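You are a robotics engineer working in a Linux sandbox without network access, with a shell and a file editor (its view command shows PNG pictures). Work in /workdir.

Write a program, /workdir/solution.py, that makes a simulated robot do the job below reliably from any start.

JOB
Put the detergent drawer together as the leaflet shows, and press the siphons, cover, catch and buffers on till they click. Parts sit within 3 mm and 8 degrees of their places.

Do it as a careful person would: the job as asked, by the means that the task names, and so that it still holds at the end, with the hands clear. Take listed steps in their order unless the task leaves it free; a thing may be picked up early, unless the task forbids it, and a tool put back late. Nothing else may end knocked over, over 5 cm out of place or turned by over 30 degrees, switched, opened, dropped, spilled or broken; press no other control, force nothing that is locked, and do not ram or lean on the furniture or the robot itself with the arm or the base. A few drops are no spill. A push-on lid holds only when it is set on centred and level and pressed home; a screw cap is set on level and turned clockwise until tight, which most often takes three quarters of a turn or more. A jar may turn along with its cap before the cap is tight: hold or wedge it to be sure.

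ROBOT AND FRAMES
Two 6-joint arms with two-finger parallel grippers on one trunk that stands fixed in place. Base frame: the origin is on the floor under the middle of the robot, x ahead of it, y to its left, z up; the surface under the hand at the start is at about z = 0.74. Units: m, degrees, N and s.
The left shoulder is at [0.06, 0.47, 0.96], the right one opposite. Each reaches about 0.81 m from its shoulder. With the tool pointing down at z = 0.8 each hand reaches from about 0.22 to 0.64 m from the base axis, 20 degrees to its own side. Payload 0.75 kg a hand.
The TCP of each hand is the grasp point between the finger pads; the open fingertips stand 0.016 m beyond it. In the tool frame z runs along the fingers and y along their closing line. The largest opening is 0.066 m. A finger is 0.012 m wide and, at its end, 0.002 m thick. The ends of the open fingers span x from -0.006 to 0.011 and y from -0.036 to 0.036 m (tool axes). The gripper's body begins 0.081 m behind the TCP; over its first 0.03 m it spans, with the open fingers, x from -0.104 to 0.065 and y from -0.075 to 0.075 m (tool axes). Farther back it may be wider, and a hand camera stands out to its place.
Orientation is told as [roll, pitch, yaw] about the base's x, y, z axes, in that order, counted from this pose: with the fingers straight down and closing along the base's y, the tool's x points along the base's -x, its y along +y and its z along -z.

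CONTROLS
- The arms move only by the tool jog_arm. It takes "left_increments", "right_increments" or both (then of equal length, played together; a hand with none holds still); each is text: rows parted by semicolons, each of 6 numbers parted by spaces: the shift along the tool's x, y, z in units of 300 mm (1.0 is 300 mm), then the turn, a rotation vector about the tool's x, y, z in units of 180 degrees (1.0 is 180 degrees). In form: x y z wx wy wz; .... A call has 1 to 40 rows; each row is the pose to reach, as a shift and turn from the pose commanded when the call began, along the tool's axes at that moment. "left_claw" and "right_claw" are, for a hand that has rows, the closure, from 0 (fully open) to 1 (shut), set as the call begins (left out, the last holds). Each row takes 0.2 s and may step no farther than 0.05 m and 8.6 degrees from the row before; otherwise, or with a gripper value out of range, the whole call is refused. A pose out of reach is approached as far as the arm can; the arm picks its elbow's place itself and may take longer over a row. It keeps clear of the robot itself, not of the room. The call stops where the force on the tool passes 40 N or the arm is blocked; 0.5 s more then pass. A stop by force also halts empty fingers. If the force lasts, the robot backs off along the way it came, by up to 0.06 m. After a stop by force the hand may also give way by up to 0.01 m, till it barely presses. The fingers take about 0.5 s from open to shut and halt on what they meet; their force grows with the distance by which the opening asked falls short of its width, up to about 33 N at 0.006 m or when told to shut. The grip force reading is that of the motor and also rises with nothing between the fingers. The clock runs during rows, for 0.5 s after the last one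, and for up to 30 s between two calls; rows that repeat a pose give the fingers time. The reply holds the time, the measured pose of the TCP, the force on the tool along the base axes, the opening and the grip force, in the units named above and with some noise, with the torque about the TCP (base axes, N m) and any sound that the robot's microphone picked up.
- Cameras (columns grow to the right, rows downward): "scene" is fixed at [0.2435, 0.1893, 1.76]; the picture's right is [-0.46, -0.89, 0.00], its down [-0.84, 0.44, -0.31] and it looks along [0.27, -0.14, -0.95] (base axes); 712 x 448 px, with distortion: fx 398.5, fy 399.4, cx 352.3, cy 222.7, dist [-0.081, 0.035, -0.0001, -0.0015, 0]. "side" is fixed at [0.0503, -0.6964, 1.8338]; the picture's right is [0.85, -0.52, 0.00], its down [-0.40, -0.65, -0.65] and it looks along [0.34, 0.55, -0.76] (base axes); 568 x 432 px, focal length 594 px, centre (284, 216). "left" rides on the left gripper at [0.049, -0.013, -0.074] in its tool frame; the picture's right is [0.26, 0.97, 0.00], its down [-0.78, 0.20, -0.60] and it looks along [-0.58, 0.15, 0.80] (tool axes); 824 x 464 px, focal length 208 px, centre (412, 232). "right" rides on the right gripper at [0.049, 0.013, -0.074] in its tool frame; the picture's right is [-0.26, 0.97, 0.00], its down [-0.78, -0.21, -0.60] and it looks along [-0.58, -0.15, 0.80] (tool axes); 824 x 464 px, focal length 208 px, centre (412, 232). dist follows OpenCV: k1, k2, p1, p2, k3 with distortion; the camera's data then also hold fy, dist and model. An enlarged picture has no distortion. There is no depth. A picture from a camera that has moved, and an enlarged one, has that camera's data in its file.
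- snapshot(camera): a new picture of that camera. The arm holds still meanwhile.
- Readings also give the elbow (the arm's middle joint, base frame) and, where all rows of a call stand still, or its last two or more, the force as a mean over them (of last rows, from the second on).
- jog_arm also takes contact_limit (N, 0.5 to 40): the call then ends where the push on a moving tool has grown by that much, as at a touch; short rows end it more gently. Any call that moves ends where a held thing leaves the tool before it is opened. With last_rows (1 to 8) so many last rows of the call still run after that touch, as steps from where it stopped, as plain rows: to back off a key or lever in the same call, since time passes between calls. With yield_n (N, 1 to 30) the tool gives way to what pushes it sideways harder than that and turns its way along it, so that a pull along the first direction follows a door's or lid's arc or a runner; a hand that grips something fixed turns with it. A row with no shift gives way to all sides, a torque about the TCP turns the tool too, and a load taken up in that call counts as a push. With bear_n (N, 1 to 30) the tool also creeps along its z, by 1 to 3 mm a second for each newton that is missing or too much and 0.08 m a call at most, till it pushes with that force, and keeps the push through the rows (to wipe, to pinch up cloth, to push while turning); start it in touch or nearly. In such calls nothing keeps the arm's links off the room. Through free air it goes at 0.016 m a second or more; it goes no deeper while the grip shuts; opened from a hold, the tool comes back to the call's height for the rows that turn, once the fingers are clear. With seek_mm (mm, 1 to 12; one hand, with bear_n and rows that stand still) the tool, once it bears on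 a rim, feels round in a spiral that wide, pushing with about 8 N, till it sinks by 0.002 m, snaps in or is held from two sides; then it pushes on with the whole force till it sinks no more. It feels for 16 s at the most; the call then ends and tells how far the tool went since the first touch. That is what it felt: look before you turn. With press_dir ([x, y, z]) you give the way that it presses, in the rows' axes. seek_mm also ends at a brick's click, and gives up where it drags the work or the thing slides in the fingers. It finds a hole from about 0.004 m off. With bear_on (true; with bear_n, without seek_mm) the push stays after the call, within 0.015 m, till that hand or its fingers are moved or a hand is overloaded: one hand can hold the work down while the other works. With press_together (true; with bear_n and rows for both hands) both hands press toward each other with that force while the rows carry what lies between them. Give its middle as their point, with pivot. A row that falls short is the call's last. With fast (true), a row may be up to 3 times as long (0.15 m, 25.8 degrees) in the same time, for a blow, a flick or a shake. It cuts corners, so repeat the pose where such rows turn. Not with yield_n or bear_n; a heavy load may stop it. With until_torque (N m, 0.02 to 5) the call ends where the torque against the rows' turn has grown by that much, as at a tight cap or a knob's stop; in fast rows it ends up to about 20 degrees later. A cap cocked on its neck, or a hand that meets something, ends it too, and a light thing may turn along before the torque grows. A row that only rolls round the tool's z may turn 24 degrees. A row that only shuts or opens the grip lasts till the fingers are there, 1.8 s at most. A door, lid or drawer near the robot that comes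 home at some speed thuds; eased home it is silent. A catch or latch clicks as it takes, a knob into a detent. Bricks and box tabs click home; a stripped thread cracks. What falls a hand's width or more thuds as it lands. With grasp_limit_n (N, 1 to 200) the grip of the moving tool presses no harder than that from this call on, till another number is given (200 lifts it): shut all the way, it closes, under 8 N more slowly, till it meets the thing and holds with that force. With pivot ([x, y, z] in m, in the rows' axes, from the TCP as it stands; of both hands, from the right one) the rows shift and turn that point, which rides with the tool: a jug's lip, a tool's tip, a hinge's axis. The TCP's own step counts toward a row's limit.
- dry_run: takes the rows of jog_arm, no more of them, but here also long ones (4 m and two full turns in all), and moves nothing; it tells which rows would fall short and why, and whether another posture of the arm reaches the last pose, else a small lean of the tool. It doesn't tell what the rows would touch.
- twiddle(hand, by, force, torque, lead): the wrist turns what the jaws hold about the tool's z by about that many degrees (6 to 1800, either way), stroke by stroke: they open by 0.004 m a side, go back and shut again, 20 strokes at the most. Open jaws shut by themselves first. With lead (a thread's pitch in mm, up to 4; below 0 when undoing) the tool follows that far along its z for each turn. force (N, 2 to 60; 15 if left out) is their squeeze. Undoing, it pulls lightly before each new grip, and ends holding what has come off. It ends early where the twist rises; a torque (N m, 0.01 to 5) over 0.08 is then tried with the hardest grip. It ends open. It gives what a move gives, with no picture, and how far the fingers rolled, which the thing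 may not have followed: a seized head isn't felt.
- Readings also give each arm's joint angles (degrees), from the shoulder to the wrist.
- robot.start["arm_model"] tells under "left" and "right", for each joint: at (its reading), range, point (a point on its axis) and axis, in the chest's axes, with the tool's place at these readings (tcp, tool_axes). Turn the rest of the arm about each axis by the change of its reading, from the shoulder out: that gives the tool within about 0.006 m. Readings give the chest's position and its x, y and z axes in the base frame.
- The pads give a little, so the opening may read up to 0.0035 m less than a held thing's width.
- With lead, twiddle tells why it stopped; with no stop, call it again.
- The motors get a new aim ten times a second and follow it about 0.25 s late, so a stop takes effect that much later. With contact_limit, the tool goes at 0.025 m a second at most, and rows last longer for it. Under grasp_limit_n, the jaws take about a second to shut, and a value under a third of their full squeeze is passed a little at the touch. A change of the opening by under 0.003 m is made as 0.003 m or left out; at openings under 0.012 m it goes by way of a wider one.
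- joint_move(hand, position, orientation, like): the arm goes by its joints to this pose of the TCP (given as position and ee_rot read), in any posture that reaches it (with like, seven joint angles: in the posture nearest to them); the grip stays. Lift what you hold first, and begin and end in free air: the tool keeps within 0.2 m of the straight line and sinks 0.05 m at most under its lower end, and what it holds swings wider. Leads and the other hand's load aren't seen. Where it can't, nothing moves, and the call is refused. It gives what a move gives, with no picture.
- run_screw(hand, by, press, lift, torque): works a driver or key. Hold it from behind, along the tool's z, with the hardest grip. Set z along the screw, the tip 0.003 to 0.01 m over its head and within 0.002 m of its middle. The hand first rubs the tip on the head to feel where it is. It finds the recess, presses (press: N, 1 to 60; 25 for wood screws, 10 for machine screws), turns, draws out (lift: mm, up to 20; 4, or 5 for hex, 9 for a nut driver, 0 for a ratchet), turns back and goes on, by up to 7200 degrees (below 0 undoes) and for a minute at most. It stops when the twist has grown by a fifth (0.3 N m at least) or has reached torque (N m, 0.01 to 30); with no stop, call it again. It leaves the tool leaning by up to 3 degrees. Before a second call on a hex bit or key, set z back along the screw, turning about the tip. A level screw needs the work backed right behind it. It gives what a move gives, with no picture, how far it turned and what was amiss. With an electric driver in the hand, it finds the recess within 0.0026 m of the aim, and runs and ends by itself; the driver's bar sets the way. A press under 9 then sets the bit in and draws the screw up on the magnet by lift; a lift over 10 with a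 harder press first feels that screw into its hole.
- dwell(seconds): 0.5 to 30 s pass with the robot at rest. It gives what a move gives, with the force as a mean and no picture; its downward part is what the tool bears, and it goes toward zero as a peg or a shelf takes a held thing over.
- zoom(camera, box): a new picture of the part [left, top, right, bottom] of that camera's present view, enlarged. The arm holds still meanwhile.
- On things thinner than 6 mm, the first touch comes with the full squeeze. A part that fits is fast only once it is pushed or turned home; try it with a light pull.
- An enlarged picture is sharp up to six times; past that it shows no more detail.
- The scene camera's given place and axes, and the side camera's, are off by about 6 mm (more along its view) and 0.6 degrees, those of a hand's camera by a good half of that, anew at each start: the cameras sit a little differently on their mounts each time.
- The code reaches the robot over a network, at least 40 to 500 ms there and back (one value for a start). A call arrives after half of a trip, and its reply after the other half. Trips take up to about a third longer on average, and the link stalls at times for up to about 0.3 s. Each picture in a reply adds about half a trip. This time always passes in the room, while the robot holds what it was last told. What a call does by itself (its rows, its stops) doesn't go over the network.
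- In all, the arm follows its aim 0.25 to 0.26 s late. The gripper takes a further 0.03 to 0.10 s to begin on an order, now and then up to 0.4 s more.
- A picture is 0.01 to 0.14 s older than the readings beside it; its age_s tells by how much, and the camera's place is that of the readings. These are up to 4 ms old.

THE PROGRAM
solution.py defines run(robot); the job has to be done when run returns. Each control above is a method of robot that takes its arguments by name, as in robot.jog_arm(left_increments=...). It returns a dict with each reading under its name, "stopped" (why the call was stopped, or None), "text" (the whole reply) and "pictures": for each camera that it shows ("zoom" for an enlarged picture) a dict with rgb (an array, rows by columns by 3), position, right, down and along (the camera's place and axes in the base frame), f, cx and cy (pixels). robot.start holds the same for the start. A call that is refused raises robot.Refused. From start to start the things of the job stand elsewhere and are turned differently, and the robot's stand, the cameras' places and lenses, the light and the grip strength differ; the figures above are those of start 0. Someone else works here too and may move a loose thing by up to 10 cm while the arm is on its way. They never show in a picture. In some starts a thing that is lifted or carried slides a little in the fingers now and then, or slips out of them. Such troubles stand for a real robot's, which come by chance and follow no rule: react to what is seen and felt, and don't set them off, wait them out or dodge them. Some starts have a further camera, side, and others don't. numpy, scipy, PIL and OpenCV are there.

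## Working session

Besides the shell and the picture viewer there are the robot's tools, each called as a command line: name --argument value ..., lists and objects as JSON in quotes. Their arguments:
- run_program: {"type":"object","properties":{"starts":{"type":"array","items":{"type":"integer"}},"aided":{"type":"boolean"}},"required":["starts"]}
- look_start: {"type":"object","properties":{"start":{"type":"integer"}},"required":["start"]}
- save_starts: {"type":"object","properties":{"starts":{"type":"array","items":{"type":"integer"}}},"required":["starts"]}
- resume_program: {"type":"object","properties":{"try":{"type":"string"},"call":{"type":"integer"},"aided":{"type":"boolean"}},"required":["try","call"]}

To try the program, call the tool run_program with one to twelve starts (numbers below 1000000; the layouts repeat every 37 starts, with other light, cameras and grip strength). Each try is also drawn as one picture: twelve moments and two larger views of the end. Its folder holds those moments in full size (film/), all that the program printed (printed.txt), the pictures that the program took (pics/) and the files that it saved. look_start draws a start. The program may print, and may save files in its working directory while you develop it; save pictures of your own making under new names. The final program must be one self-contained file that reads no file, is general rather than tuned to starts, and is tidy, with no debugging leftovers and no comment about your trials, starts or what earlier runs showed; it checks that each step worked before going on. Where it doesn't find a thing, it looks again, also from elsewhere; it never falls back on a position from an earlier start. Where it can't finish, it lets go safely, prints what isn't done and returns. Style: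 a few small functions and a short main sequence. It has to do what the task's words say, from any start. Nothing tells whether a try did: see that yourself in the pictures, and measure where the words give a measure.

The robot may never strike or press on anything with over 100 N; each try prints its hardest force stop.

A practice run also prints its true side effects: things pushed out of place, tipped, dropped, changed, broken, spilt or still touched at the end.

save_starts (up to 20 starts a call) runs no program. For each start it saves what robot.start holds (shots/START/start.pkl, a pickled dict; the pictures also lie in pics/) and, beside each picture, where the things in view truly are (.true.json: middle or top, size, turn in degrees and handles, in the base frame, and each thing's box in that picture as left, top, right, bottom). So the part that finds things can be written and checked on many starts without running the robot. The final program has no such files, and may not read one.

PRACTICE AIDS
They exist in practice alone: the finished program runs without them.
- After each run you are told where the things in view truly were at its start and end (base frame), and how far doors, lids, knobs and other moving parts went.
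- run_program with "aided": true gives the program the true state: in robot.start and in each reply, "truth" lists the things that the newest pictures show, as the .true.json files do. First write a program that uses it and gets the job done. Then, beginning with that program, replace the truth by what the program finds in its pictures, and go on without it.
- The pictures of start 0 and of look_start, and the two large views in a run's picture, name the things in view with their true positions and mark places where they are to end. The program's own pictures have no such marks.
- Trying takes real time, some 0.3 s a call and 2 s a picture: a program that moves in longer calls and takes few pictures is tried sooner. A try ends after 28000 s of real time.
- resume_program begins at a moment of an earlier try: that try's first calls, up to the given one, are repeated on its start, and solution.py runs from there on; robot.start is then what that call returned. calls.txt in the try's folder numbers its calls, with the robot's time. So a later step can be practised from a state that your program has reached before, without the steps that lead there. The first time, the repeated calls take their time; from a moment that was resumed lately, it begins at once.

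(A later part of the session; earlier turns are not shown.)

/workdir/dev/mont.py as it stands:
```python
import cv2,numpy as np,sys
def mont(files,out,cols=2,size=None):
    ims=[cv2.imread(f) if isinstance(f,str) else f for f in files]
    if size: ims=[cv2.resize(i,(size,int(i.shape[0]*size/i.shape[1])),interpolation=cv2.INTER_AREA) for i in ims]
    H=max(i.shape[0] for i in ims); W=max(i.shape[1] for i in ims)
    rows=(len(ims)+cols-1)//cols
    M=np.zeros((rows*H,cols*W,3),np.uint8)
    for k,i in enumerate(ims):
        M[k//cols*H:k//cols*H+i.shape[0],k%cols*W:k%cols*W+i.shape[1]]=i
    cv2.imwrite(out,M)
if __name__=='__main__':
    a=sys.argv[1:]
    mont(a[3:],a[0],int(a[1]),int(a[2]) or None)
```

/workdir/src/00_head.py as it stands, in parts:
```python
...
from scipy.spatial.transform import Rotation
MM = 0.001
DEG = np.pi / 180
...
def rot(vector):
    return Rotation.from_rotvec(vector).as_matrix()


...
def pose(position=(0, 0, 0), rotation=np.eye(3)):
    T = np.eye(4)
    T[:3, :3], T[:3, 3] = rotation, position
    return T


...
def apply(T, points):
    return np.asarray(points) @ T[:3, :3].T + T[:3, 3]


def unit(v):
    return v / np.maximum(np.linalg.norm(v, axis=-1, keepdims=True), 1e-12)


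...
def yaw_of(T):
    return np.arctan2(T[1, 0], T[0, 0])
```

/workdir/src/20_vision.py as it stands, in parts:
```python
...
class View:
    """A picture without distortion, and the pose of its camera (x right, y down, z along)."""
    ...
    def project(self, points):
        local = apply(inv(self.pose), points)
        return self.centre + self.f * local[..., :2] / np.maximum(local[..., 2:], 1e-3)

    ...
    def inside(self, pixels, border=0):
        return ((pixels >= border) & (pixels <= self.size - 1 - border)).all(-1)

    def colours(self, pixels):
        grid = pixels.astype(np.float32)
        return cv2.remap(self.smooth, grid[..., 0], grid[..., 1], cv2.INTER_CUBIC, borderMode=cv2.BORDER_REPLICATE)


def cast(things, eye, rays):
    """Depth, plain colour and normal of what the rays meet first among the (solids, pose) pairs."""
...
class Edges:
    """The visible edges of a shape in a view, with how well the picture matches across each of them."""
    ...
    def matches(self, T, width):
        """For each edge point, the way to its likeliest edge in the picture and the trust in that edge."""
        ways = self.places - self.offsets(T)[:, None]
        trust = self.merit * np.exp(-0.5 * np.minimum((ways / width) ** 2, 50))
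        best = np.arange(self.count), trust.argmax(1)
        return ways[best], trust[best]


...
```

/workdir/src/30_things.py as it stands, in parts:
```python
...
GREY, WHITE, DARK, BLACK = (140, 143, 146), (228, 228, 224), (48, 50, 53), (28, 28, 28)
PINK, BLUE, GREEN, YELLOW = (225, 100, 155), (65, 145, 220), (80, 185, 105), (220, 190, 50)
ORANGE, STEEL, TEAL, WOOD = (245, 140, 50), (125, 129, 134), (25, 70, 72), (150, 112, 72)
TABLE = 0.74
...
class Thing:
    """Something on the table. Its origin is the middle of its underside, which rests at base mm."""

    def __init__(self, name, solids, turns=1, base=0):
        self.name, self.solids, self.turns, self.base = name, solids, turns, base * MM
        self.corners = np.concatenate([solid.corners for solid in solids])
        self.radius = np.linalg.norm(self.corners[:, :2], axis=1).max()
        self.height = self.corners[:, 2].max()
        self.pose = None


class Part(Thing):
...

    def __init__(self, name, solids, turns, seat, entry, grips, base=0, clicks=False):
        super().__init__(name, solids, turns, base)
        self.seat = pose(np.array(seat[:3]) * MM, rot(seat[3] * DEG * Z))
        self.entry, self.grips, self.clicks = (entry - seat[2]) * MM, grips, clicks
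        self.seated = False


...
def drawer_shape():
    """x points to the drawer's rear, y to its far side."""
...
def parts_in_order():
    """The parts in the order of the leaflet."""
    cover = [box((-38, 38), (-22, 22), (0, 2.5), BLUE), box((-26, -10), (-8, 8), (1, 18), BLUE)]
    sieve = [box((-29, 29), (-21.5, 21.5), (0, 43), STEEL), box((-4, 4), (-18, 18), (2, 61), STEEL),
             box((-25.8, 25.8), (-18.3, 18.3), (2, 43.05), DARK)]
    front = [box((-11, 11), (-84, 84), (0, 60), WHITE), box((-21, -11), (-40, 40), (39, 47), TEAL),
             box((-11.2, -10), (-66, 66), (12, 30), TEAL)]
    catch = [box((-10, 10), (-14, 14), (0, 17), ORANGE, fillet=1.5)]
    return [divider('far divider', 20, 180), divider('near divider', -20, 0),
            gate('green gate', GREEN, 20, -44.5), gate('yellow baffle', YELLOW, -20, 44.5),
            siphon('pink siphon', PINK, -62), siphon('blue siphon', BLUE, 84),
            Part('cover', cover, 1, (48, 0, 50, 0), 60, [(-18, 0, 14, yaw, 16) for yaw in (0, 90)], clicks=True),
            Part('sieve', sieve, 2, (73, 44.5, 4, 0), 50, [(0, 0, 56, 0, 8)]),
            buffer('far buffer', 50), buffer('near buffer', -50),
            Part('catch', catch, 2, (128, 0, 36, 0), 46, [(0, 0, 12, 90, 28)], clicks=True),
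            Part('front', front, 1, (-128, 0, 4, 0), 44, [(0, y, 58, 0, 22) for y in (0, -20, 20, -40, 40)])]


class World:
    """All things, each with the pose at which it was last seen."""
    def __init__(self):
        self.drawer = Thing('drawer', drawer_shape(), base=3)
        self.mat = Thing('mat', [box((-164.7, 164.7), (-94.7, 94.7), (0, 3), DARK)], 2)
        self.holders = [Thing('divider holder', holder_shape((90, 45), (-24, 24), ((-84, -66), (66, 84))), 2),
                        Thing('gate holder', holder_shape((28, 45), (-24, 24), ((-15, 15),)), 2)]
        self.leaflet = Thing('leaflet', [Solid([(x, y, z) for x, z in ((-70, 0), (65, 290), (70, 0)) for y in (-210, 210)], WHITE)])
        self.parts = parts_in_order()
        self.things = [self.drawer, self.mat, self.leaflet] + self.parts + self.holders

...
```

```bash
cd /workdir && cat > src/40_survey.py <<'EOF'

# ---------------------------------------------------------------- finding things with the scene camera

AREA = (0.26, 0.98), (-0.62, 0.62)
PALETTE = {GREY: (0.72, 0.85, 1.05), WHITE: (0.8, 1.1), STEEL: (0.55,), DARK: (0.8,), BLACK: (0.7,), TEAL: (0.7,),
           WOOD: (0.5, 0.7, 0.9), ORANGE: (0.7, 0.9), YELLOW: (0.55, 0.75, 1), GREEN: (0.6, 0.85), PINK: (0.55, 0.8),
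           BLUE: (0.55, 0.8)}


def grid(xs, ys, step, height=TABLE):
    return np.stack(np.meshgrid(np.arange(*xs, step), np.arange(*ys, step), [height], indexing='ij'), -1)[:, :, 0]


def tones(rgb):
    """Colours in a form in which hue counts for more than shade."""
    logs = np.log(np.maximum(rgb, 0) + 8.0)
    return logs - 0.65 * logs.mean(-1, keepdims=True)


def kinds(rgb):
    """The number of the nearest colour of the palette, for colours on a table that looks GREY."""
    samples = [(n, np.multiply(colour, shade) + gloss) for n, (colour, shades) in enumerate(PALETTE.items())
               for shade in shades for gloss in ((0, 45) if np.ptp(colour) > 100 and shade > 0.75 else (0,))]
    numbers = np.array([n for n, _ in samples])
    numbers[numbers == list(PALETTE).index(BLACK)] = list(PALETTE).index(DARK)
    return numbers[cKDTree(tones(np.array([rgb for _, rgb in samples]))).query(tones(rgb))[1]]


def kinds_of(plain):
    """The numbers in the palette of plain colours."""
    plain = np.where((plain == BLACK).all(-1, keepdims=True), DARK, plain)
    return cKDTree(list(PALETTE)).query(plain)[1]


def spread_of(shift, turn):
    return np.diag(np.r_[np.multiply(shift, MM), np.multiply(turn, DEG)])


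class TopView:
    """A view of the table laid out flat, with each point sorted into a colour of the palette."""
    STEP = 1.5 * MM

    def __init__(self, view):
        self.eye, self.points = view.pose[:3, 3], grid(*AREA, self.STEP)
        pixels = view.project(self.points)
        rgb, seen = np.maximum(view.colours(pixels), 1), view.inside(pixels)
        x, y = self.points[..., 0], self.points[..., 1]
        terms = np.stack([x ** i * y ** j for i in range(3) for j in range(4 - i)], -1)
        bare = seen & (x > 0.3) & (x < 0.8) & (abs(y) < 0.55)
        light = np.median(rgb[bare], axis=0)
        for tolerance in (0.2, 0.12, 0.08, 0.06):
            use = bare & (abs(np.log(rgb / light)).max(-1) < tolerance)
            light = np.exp(terms @ np.linalg.lstsq(terms[use][::7], np.log(rgb[use][::7]), rcond=None)[0])
        self.kinds = np.where(seen, kinds(rgb / light * GREY), -1)

    def drawing(self, thing, T, step):
        """The kinds of colour that the thing would show at T (-1 around it), and the drawing's first point."""
        rays = apply(T, thing.corners) - self.eye
        shadow = self.eye + rays * (TABLE - self.eye[2]) / rays[:, 2:]
        points = grid(*np.c_[shadow.min(0) - 5 * step, shadow.max(0) + 5 * step][:2], step)
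        depth, colour, _ = cast([(thing.solids, T)], self.eye, unit(points.reshape(-1, 3) - self.eye))
        return np.where(depth < 9, kinds_of(colour), -1).reshape(points.shape[:2]), points[0, 0]

    def erase(self, thing, whole=False):
        """Rub out what a thing that has been found accounts for."""
        drawn, first = self.drawing(thing, thing.pose, self.STEP)
        shift = ((first - self.points[0, 0]) / self.STEP)[1::-1]
        placed = cv2.warpAffine((drawn + 1).astype(np.uint8), np.c_[np.eye(2), shift], self.kinds.shape[::-1],
                                flags=cv2.INTER_NEAREST)
        for kind in np.unique(drawn)[1:]:
            covered = cv2.dilate((placed == kind + 1).astype(np.uint8), np.ones((5, 5))) > 0
            self.kinds[covered & (whole | (self.kinds == kind))] = -1

    def likeness(self, thing, T, layers, step):
        """How much the table looks like the thing, for each place that its origin might be moved to."""
        drawn, first = self.drawing(thing, T, step)
        body = drawn >= 0
        rim = (cv2.dilate(body.astype(np.uint8), np.ones((9, 9))) > cv2.dilate(body.astype(np.uint8), np.ones((3, 3))))
        anchor = np.rint((T[:2, 3] - first[:2]) / step).astype(int)
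        border = np.maximum(np.c_[-anchor, anchor + 1 - body.shape], 0)
        total = 0
        for kind in np.unique(drawn)[1:]:
            share = (drawn == kind).sum() / body.sum()
            kernel = np.pad((drawn == kind) / body.sum() - share * rim / rim.sum(), border)
            total = total + cv2.filter2D(layers[kind], -1, kernel, anchor=tuple(map(int, (anchor + border[:, 0])[::-1])),
                                         borderType=cv2.BORDER_CONSTANT)
        return total

    def candidates(self, thing, resting, count=3):
        """The likeliest poses of a thing that rests as given, best first, each with its likeness."""
        stride = int(np.clip(thing.radius / 0.04, 1, 4))
        step, points = stride * self.STEP, self.points[::stride, ::stride]
        layers = [cv2.blur((self.kinds == kind).astype(np.float32), (stride, stride))[::stride, ::stride]
                  for kind in range(len(PALETTE))]
        span = 2 * np.pi / thing.turns if thing.turns else 1e-3
        pitch = min(2.5 * step / thing.radius, 20 * DEG)

        def best(place, yaws, window):
            maps = np.array([self.likeness(thing, pose([*place[:2], TABLE], rot(yaw * Z)) @ resting,
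                                           [layer[window] for layer in layers], step) for yaw in yaws])
            return maps.max(0), np.array(yaws)[maps.argmax(0)]

        score, yaw = best((0.55, 0), np.arange(0, span, pitch), np.s_[:, :])
        peaks = np.argwhere(score == maximum_filter(score, int(thing.radius / step) + 9))
        found = []
        for i, j in peaks[np.argsort(-score[tuple(peaks.T)])[:count + 2]]:
            turn, margin = yaw[i, j], int((thing.radius + 0.7 * thing.height) / step) + 12
            for turns in (np.arange(0, span, pitch) if thing.radius < 0.05 else turn + pitch * np.arange(-3, 4), None):
                window = np.s_[max(i - margin, 0):i + margin, max(j - margin, 0):j + margin]
                near, yaws = best(points[i, j], turn + pitch * np.arange(-2, 3) / 3 if turns is None else turns, window)
                near[np.linalg.norm(points[window] - points[i, j], axis=2) > 0.01 + 0.5 * thing.height] = -1
                k = np.unravel_index(near.argmax(), near.shape)
                i, j, turn, merit = window[0].start + k[0], window[1].start + k[1], yaws[k], near[k]
            found.append((merit, pose(points[i, j], rot(turn * Z)) @ resting))
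        return sorted(found, key=lambda pair: -pair[0])[:count]
EOF
sed -i 's/from scipy.ndimage import gaussian_filter1d, maximum_filter1d/from scipy.ndimage import gaussian_filter1d, maximum_filter, maximum_filter1d/; s/from scipy.spatial import ConvexHull/from scipy.spatial import ConvexHull, cKDTree/' src/00_head.py
cat > dev/all.py <<'EOF'
import glob,pickle,sys,time,json
for f in sorted(glob.glob('/workdir/src/*.py')): exec(compile(open(f).read(),f,'exec'))
sys.path.insert(0,'/workdir/dev')
from mont import mont
np.set_printoptions(precision=2,suppress=True,linewidth=200)
TN={'drawer':'detergent drawer','far divider':'long divider','near divider':'long divider','green gate':'liquid gate','yellow baffle':'prewash baffle','cover':'softener cover','sieve':'powder sieve','far buffer':'rubber buffer','near buffer':'rubber buffer','catch':'release catch','front':'drawer front'}
def truth(s): return json.load(open(f'/workdir/shots/{s}/pics/000_scene.true.json'))['things']
def true_gap(L,thing,T):
    c=apply(T,(thing.corners.min(0)+thing.corners.max(0))/2)
    M=[t for t in L if t['name']==TN.get(thing.name,thing.name)]
    if not M: return None
    t=min(M,key=lambda t:np.linalg.norm(t['centre']-c)); span=360/(thing.turns or 1e9)
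    return np.r_[(c-t['centre'])*1e3,(yaw_of(T)/DEG-t['yaw']+span/2)%span-span/2]
def overlay(view,solids,T,others=(),veil=(),k=1,spacing=3,crop=None,im=None):
    if im is None: im=cv2.resize(view.rgb.astype(np.uint8)[:,:,::-1],None,fx=k,fy=k,interpolation=cv2.INTER_CUBIC)
    e=Edges(view,solids,T,list(others),list(veil),4,spacing)
    if e.count:
        w,t=e.matches(T,1.0)
        for p,tt in zip(e.pixels,t):
            q=(p+0.5)*k-0.5
            cv2.circle(im,(int(q[0]*16),int(q[1]*16)),10,(0,200,0) if tt>0.3 else (0,0,255),-1,cv2.LINE_AA,4)
    if crop is not None: im=im[crop[1]*k:crop[3]*k,crop[0]*k:crop[2]*k]
    return im
EOF
cat > dev/s4.py <<'EOF'
exec(open('dev/all.py').read())
ims=[]
for s in map(int,sys.argv[1:]):
    t0=time.time(); v=View(pickle.load(open(f'runs/016_start{s}/out.pkl','rb'))['all']); L=truth(s); W=World(); top=TopView(v)
    pal=np.array(list(PALETTE)+[(0,0,0)],np.uint8); ims.append(pal[top.kinds][::-1,::-1,::-1].copy())
    print('start',s,'%.1fs'%(time.time()-t0))
    for th in W.things:
        t0=time.time(); C=top.candidates(th,pose(th.base*Z)); th.pose=C[0][1]; top.erase(th,th is W.leaflet); g=true_gap(L,th,th.pose)
        print('  %-14s'%th.name,' '.join('%.2f'%c[0] for c in C),g.round() if g is not None else (th.pose[:2,3],round(yaw_of(th.pose)/DEG)),'%.1fs'%(time.time()-t0))
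cv2.imwrite('v/k.png',np.vstack(ims[:3]))
EOF
python3 dev/s4.py 1 3 7
```

```text
start 1 0.7s
  drawer         0.66 0.58 0.51 [ 7. 19.  0.  1.] 3.1s
  mat            0.29 0.02 0.02 (array([ 0.55, -0.06]), 90) 0.6s
  leaflet        0.81 0.01 0.01 (array([0.78, 0.03]), 3) 1.3s
  far divider    0.68 0.49 0.38 [ 1. 18.  0.  1.] 1.5s
  near divider   0.49 0.38 0.25 [118. 142.   0. 169.] 1.5s
  green gate     0.44 0.44 0.00 [ 7. 17.  0. -8.] 0.9s
  yellow baffle  0.55 0.00 0.00 [ 7. 19.  0. -2.] 0.9s
  pink siphon    0.53 0.53 0.53 [ 3. 16.  0. -0.] 0.1s
  blue siphon    0.77 0.66 0.66 [ 4. 14.  0. -0.] 0.1s
  cover          0.92 0.00 0.00 [   6.   17.    0. -180.] 4.3s
  sieve          0.39 0.27 0.20 [16. 19. -1. -5.] 3.1s
  far buffer     0.77 0.77 0.76 [ 5. 16.  0. -0.] 0.1s
  near buffer    0.76 0.76 0.76 [ 6. 15.  0.  0.] 0.1s
  catch          0.00 0.00 0.00 [241. 143.  -1.  -1.] 0.7s
  front          0.23 0.16 0.13 [ -11.  -14.    0. -173.] 1.9s
  divider holder 0.42 0.42 0.42 [ 2.  6.  0. 87.] 1.1s
  gate holder    0.74 0.74 0.13 [ 6. 19.  0.  0.] 2.8s
start 3 0.6s
  drawer         0.72 0.57 0.56 [-2. -0.  0. -1.] 3.0s
  mat            0.24 0.01 (array([0.54, 0.02]), 89) 0.3s
  leaflet        0.57 0.00 0.00 (array([0.73, 0.12]), 14) 1.2s
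  far divider    0.72 0.49 0.03 [ -11.    7.    0. -180.] 1.3s
  near divider   0.51 0.49 0.03 [ -29.   11.    0. -179.] 1.3s
  green gate     0.86 0.39 0.37 [-3. -2.  0.  5.] 0.9s
  yellow baffle  0.84 0.31 0.00 [-4.  1.  0.  5.] 1.0s
  pink siphon    0.89 0.00 0.00 [-4. -0.  0.  0.] 0.1s
  blue siphon    0.88 0.51 0.50 [-5. -2.  0. -0.] 0.2s
  cover          0.95 0.00 0.00 [  -6.    1.    0. -180.] 4.4s
  sieve          0.57 0.15 0.13 [-6. -1. -1. -3.] 3.4s
  far buffer     0.93 0.91 0.44 [-4.  1.  0.  0.] 0.1s
  near buffer    0.91 0.44 0.15 [-4. -1.  0. -0.] 0.1s
  catch          0.76 0.76 0.76 [-3.  0. -1. 13.] 0.7s
  front          0.88 0.01 0.01 [-5. -0.  0. -0.] 1.9s
  divider holder 0.63 0.20 0.19 [ -2.  -0.   0. -90.] 0.9s
  gate holder    0.55 0.06 0.06 (array([ 0.66, -0.19]), 84) 2.1s
start 7 0.6s
  drawer         0.66 0.53 0.49 [3. 5. 0. 1.] 3.1s
  mat            0.25 0.01 0.01 (array([ 0.55, -0.07]), 89) 0.6s
  leaflet        0.58 0.57 0.57 (array([ 0.77, -0.05]), 14) 1.4s
  far divider    0.79 0.48 0.01 [   3.    7.    0. -180.] 1.4s
  near divider   0.51 0.48 0.01 [   3.    7.    0. -180.] 1.4s
  green gate     0.80 0.79 0.00 [3. 3. 0. 8.] 0.9s
  yellow baffle  0.84 0.00 0.00 [1. 7. 0. 5.] 0.9s
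  pink siphon    0.80 0.00 0.00 [ 1.  6.  0. -0.] 0.1s
  blue siphon    0.88 0.49 0.49 [0. 4. 0. 0.] 0.1s
  cover          0.93 0.00 0.00 [   2.    6.    0. -179.] 3.4s
  sieve          0.39 0.39 0.17 [-0. 20. -1. -5.] 2.7s
  far buffer     0.87 0.86 0.51 [ 2.  6.  0. -0.] 0.1s
  near buffer    0.86 0.51 0.51 [1. 6. 0. 0.] 0.1s
  catch          0.67 0.67 0.67 [ 1.  4. -1. -9.] 0.6s
  front          0.76 0.01 0.01 [   5.   -6.    0. -179.] 1.5s
  divider holder 0.69 0.23 0.23 [  5.   3.   0. -89.] 0.9s
  gate holder    0.66 0.07 0.07 [2. 5. 0. 1.] 1.7s
```

View /workdir/v/k.png

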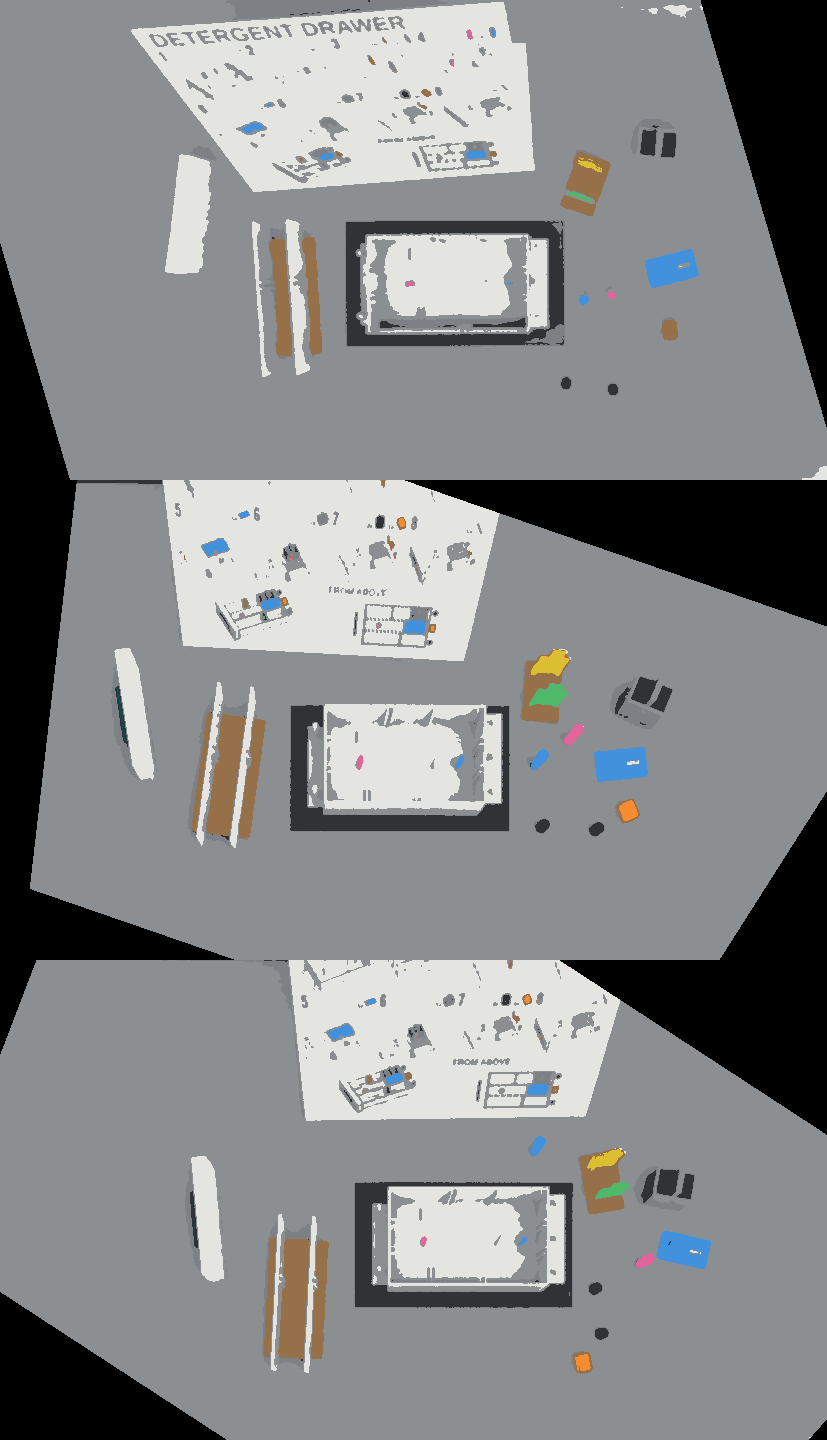

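```bash
cd /workdir && cat > src/40_survey.py <<'EOF'

# ---------------------------------------------------------------- finding things with the scene camera

AREA = (0.26, 0.98), (-0.62, 0.62)
KINDS = {GREY: 0, WHITE: 1, STEEL: 2, DARK: 2, BLACK: 2, TEAL: 2, WOOD: 3, ORANGE: 3, YELLOW: 4, GREEN: 5, PINK: 6, BLUE: 7}
SHADES = {GREY: (0.68, 0.85, 1.05), WHITE: (0.8, 1.1), STEEL: (0.5,), WOOD: (0.5, 0.7, 0.9), YELLOW: (0.55, 0.75, 1)}


def grid(xs, ys, step, height=TABLE):
    return np.stack(np.meshgrid(np.arange(*xs, step), np.arange(*ys, step), [height], indexing='ij'), -1)[:, :, 0]


def spread_of(shift, turn):
    """A spread along the axes, from mm and degrees."""
    return np.diag(np.r_[np.multiply(shift, MM), np.multiply(turn, DEG)])


def kinds_of(rgb):
    """The kinds of the nearest known colours, on a table that looks GREY; hue counts for more than shade."""
    def tones(colours):
        logs = np.log(np.asarray(colours) + 8.0)
        return logs - 0.65 * logs.mean(-1, keepdims=True)

    samples, kinds = zip(*[(np.multiply(colour, shade) + gloss, kind) for colour, kind in KINDS.items()
                           for shade in SHADES.get(colour, (0.6, 0.85))
                           for gloss in ((0, 45) if np.ptp(colour) > 100 and shade > 0.75 else (0,))])
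    return np.array(kinds, np.uint8)[cKDTree(tones(samples)).query(tones(rgb))[1]]


def middle(polygon):
    moments = cv2.moments(polygon)
    return np.array([moments['m10'], moments['m01']], np.float32) / max(moments['m00'], 1e-9)


class TopView:
    """A view of the table laid out flat (x down, y to the right), sorted into kinds of colour."""
    STEP = 1.5 * MM

    def __init__(self, view):
        self.eye, points = view.pose[:3, 3], grid(*AREA, self.STEP)
        pixels = view.project(points)
        rgb, seen = np.maximum(view.colours(pixels), 1), view.inside(pixels)
        x, y = points[..., 0], points[..., 1]
        terms = np.stack([x ** i * y ** j for i in range(3) for j in range(4 - i)], -1)
        bare = seen & (x > 0.3) & (x < 0.8) & (abs(y) < 0.55)
        light = np.median(rgb[bare], axis=0)
        for tolerance in (0.2, 0.12, 0.08, 0.06):
            use = bare & (abs(np.log(rgb / light)).max(-1) < tolerance)
            light = np.exp(terms @ np.linalg.lstsq(terms[use][::7], np.log(rgb[use][::7]), rcond=None)[0])
        self.first, self.kinds = points[0, 0], kinds_of(rgb / light * GREY) * seen

    def place(self, cells):
        return self.first + np.insert(np.asarray(cells, float)[..., ::-1], 2, 0, axis=-1) * self.STEP

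    def outline(self, corners):
        """The polygon of cells that these corner points hide from the camera."""
        rays = corners - self.eye
        shadow = self.eye + rays * (TABLE - self.eye[2]) / rays[:, 2:]
        return cv2.convexHull(((shadow - self.first)[:, 1::-1] / self.STEP).astype(np.float32))

    def erase(self, thing, wholly=False):
        """Rub out what a thing that has been found accounts for."""
        for solid in thing.solids:
            polygon, covered = np.rint(self.outline(apply(thing.pose, solid.corners))).astype(np.int32), np.zeros_like(self.kinds)
            cv2.polylines(cv2.fillConvexPoly(covered, polygon, 1), [polygon], True, 1, 5)
            self.kinds[(covered > 0) & (wholly | (self.kinds == KINDS.get(tuple(solid.colour))))] = 0

    def blobs(self, thing):
        """Outlines of the patches that have the thing's main colour, with gaps of up to thing.patchy closed."""
        size = int(thing.patchy / self.STEP) | 1
        mask = (self.kinds == KINDS[tuple(thing.solids[0].colour)]).astype(np.uint8)
        mask = cv2.morphologyEx(mask, cv2.MORPH_CLOSE, cv2.getStructuringElement(cv2.MORPH_ELLIPSE, (size, size)))
        return cv2.findContours(mask, cv2.RETR_EXTERNAL, cv2.CHAIN_APPROX_NONE)[0]

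    def candidates(self, thing, rest):
        """For each patch, how well the outline of the thing at rest covers it at best, and at what pose."""
        corners = apply(rest, thing.corners[ConvexHull(thing.corners).vertices])
        found = []
        for blob in self.blobs(thing):
            patch = cv2.convexHull(blob).astype(np.float32)
            area, centre = cv2.contourArea(patch), self.place(middle(patch))
            tries = []
            for yaw in np.arange(0, 360, 3) * DEG if area > 15 else ():
                polygon = self.outline(corners @ rot(-yaw * Z) + centre)
                shift, own = middle(patch) - middle(polygon), cv2.contourArea(polygon)
                if not 0.15 < area / own < 5:
                    break
                common = cv2.intersectConvexConvex(patch, polygon + shift)[0]
                tries.append((common / (area + own - common), pose(self.place(middle(patch) + shift), rot(yaw * Z)) @ rest))
            found += sorted(tries, key=lambda pair: -pair[0])[:1]
        return found

    def leaflet_pose(self, leaflet):
        """The pose of the leaflet, from the near edge of the largest white patch."""
        edge = self.place(max(self.blobs(leaflet), key=cv2.contourArea)[:, 0])
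        votes = []
        for yaw in np.arange(-30, 30, 0.5) * DEG:
            depth = edge @ rot(yaw * Z)[:, 0]
            front = depth < np.median(depth)
            counts, bounds = np.histogram(depth[front], np.arange(0, 1.2, 0.004))
            votes.append((counts.max(), yaw, bounds[counts.argmax()] + 0.002))
        _, yaw, foot = max(votes)
        local = edge @ rot(yaw * Z)
        along = local[abs(local[:, 0] - foot) < 0.004, 1]
        return pose(rot(yaw * Z) @ [foot, np.median(along), TABLE], rot(yaw * Z))
EOF
python3 - <<'EOF'
import re
p='/workdir/src/30_things.py'; s=open(p).read()
s=s.replace('''    """Something on the table. Its origin is the middle of its underside, which rests at base mm."""

    def __init__(self, name, solids, turns=1, base=0):
        self.name, self.solids, self.turns, self.base = name, solids, turns, base * MM
''','''    """Something on the table. Its origin lies in its underside, which rests base mm above the table.

    Its main colour shows in patches up to patchy mm apart.
    """

    def __init__(self, name, solids, turns=1, base=0, patchy=4):
        self.name, self.solids, self.turns, self.base, self.patchy = name, solids, turns, base * MM, patchy * MM
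''')
s=s.replace('''grips, base=0, clicks=False):
        super().__init__(name, solids, turns, base)''','''grips, clicks=False, **looks):
        super().__init__(name, solids, turns, **looks)''')
s=s.replace("[(0, 0, 56, 0, 8)]),","[(0, 0, 56, 0, 8)], patchy=16),")
s=s.replace("Thing('drawer', drawer_shape(), base=3)","Thing('drawer', drawer_shape(), base=3, patchy=14)")
s=s.replace("((-84, -66), (66, 84))), 2)","((-84, -66), (66, 84))), 2, patchy=36)").replace("((-15, 15),)), 2)","((-15, 15),)), 2, patchy=24)")
s=s.replace("((-70, 0), (65, 290), (70, 0))","((0, 0), (135, 290), (170, 0))")
s=s.replace("self.things = [self.drawer, self.mat, self.leaflet] + self.parts + self.holders","self.things = [self.leaflet, self.drawer, self.mat] + self.holders + self.parts")
open(p,'w').write(s)
EOF
cat > dev/s4.py <<'EOF'
exec(open('dev/all.py').read())
for s in map(int,sys.argv[1:]):
    t0=time.time(); v=View(pickle.load(open(f'runs/016_start{s}/out.pkl','rb'))['all']); L=truth(s); W=World(); top=TopView(v)
    W.leaflet.pose=top.leaflet_pose(W.leaflet); top.erase(W.leaflet,True); out=[]
    for th in W.things[1:5]+sorted(W.parts,key=lambda p:-np.ptp(p.corners,axis=0).prod()):
        C=sorted(top.candidates(th,pose(th.base*Z)),key=lambda c:-c[0])
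        if not C: out.append(th.name+' NONE'); continue
        th.pose=C[0][1]; top.erase(th); g=true_gap(L,th,th.pose)
        if th is W.drawer: g0=g.copy()
        if g is None: g=np.r_[g0[:3],0]
        if th.name=='divider holder': g[3]=g[3]%180-90
        e=np.linalg.norm((g-g0)[:2]); a=(g[3]+90)%180-90
        if e>5 or abs(a)>8 or C[0][0]<0.6 or (len(C)>1 and C[1][0]>C[0][0]-0.15 and 'far' not in th.name): out.append('%s %s e%.0f a%.0f'%(th.name,'/'.join('%.2f'%c[0] for c in C[:2]),e,a))
    print(s,'%.1fs'%(time.time()-t0),'leaf',(W.leaflet.pose[:2,3]*1e3).round(),round(yaw_of(W.leaflet.pose)/DEG),' | '.join(out))
EOF
python3 dev/s4.py 0 1 2 3 4 5 6 7 8 9 10 11
```

```text
0 1.4s leaf [753.  94.] -5 divider holder 0.97/0.36 e13 a1 | gate holder 0.84 e9 a-5 | sieve 0.87/0.54 e14 a10 | far divider 0.80/0.66 e11 a1 | near divider 0.66 e13 a1 | cover 0.97 e7 a1 | green gate 0.76 e8 a7 | yellow baffle 0.77 e11 a10 | pink siphon 0.68 e6 a-0 | blue siphon 0.65/0.17 e6 a0 | catch 0.95 e6 a-1 | far buffer 0.92/0.89 e7 a-0 | near buffer 0.89/0.46 e8 a0
1 1.3s leaf [707.  20.] 5 divider holder 0.72/0.28 e8 a6 | front 0.88/0.38 e8 a-2 | sieve 0.87/0.21 e12 a-9 | far divider 0.77/0.42 e6 a0 | near divider 0.42/0.16 e12 a-3 | green gate 0.36 e1 a-10 | pink siphon 0.32 e1 a-0 | blue siphon 0.57 e0 a-0 | near buffer 0.88/0.82 e3 a0
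2 1.3s leaf [742.  -3.] -2 divider holder 0.93/0.32 e11 a-1 | gate holder 0.88 e12 a-4 | front 0.79/0.24 e5 a1 | sieve 0.86/0.34 e25 a0 | far divider 0.73/0.71 e11 a-1 | near divider 0.71 e11 a-1 | cover 0.92 e17 a0 | green gate 0.67 e13 a8 | yellow baffle 0.73 e19 a11 | pink siphon 0.56 e13 a0 | blue siphon 0.66 e14 a-0 | catch 0.90 e14 a1 | far buffer 0.90/0.88 e14 a-0 | near buffer 0.88/0.58 e13 a0
3 1.4s leaf [720. 136.] -4 sieve 0.87/0.33 e12 a10 | near divider 0.68 e8 a-1 | cover 0.98 e6 a0 | yellow baffle 0.83 e7 a10 | pink siphon 0.80/0.25 e5 a0 | catch 0.93 e6 a-4 | far buffer 0.94/0.90 e6 a0 | near buffer 0.90/0.53 e5 a0
4 1.3s leaf [731.  11.] -2 divider holder 0.96/0.34 e16 a0 | gate holder 0.84/0.17 e11 a-6 | front 0.72/0.22 e12 a2 | sieve 0.87/0.52 e24 a86 | far divider 0.61/0.51 e14 a0 | near divider 0.51 e14 a0 | cover 0.93 e12 a-1 | green gate NONE | yellow baffle NONE | pink siphon 0.58 e10 a0 | blue siphon 0.60 e10 a-0 | catch 0.93 e12 a-1 | far buffer 0.87/0.85 e13 a-0 | near buffer 0.85/0.74 e14 a0
5 1.5s leaf [752. -45.] 4 divider holder 0.97/0.36 e9 a0 | sieve 0.89 e11 a8 | far divider 0.81/0.68 e10 a0 | near divider 0.68 e15 a0 | cover 0.97 e6 a1 | green gate 0.83 e8 a8 | yellow baffle 0.83 e7 a8 | pink siphon 0.78/0.23 e7 a0 | blue siphon 0.74/0.20 e6 a0 | catch 0.94 e7 a0 | far buffer 0.94/0.93 e7 a-0 | near buffer 0.93/0.53 e7 a-0
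6 1.4s leaf [747. -59.] 0 front 0.93/0.32 e11 a1 | sieve 0.84/0.18 e8 a-2 | far divider 0.65/0.40 e8 a-2 | near divider 0.40 e18 a1
7 1.5s leaf [743. -49.] 1 divider holder 0.96/0.33 e5 a0 | sieve 0.88/0.54 e15 a7 | near divider 0.68 e6 a-0 | cover 0.95 e9 a1 | green gate 0.72 e6 a6 | yellow baffle 0.82 e10 a6 | pink siphon 0.67/0.17 e8 a0 | blue siphon 0.75 e6 a0 | catch 0.90 e7 a-1 | far buffer 0.92/0.89 e8 a0 | near buffer 0.89/0.43 e8 a-0
8 1.2s leaf [ 749. -112.] 2 divider holder 0.78/0.33 e0 a-90 | front 0.93/0.43 e8 a1 | sieve 0.87 e7 a-3 | far divider 0.82/0.56 e7 a1 | near divider 0.56 e11 a1 | cover 0.99 e5 a0 | green gate 0.81 e4 a-9 | yellow baffle 0.81 e4 a-9 | catch 0.89 e5 a1 | far buffer 0.94/0.94 e6 a0
9 1.5s leaf [717.  99.] -7 gate holder 0.88 e6 a-5 | sieve 0.85/0.21 e16 a10 | near divider 0.64 e8 a0 | cover 0.97 e8 a0 | green gate 0.83 e7 a7 | yellow baffle 0.81 e9 a7 | catch 0.94 e7 a2 | far buffer 0.90/0.88 e7 a0 | near buffer 0.88/0.50 e5 a-0
10 1.3s leaf [722. -49.] 0 divider holder 0.96/0.35 e8 a1 | front 0.91/0.27 e5 a1 | sieve 0.85/0.21 e14 a11 | far divider 0.68/0.60 e10 a1 | near divider 0.60 e11 a1 | cover 0.96 e8 a1 | green gate 0.81 e7 a14 | yellow baffle 0.81 e8 a14 | pink siphon 0.77/0.22 e8 a0 | blue siphon 0.71/0.20 e7 a-0 | catch 0.93 e10 a0 | far buffer 0.92/0.92 e9 a0 | near buffer 0.92/0.44 e10 a-0
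11 1.2s leaf [730.  -3.] -6 front 0.90/0.29 e8 a1 | sieve 0.89/0.35 e9 a6 | far divider 0.78/0.65 e5 a1 | near divider 0.65 e9 a1 | green gate 0.79 e5 a9 | yellow baffle 0.80 e5 a9
```

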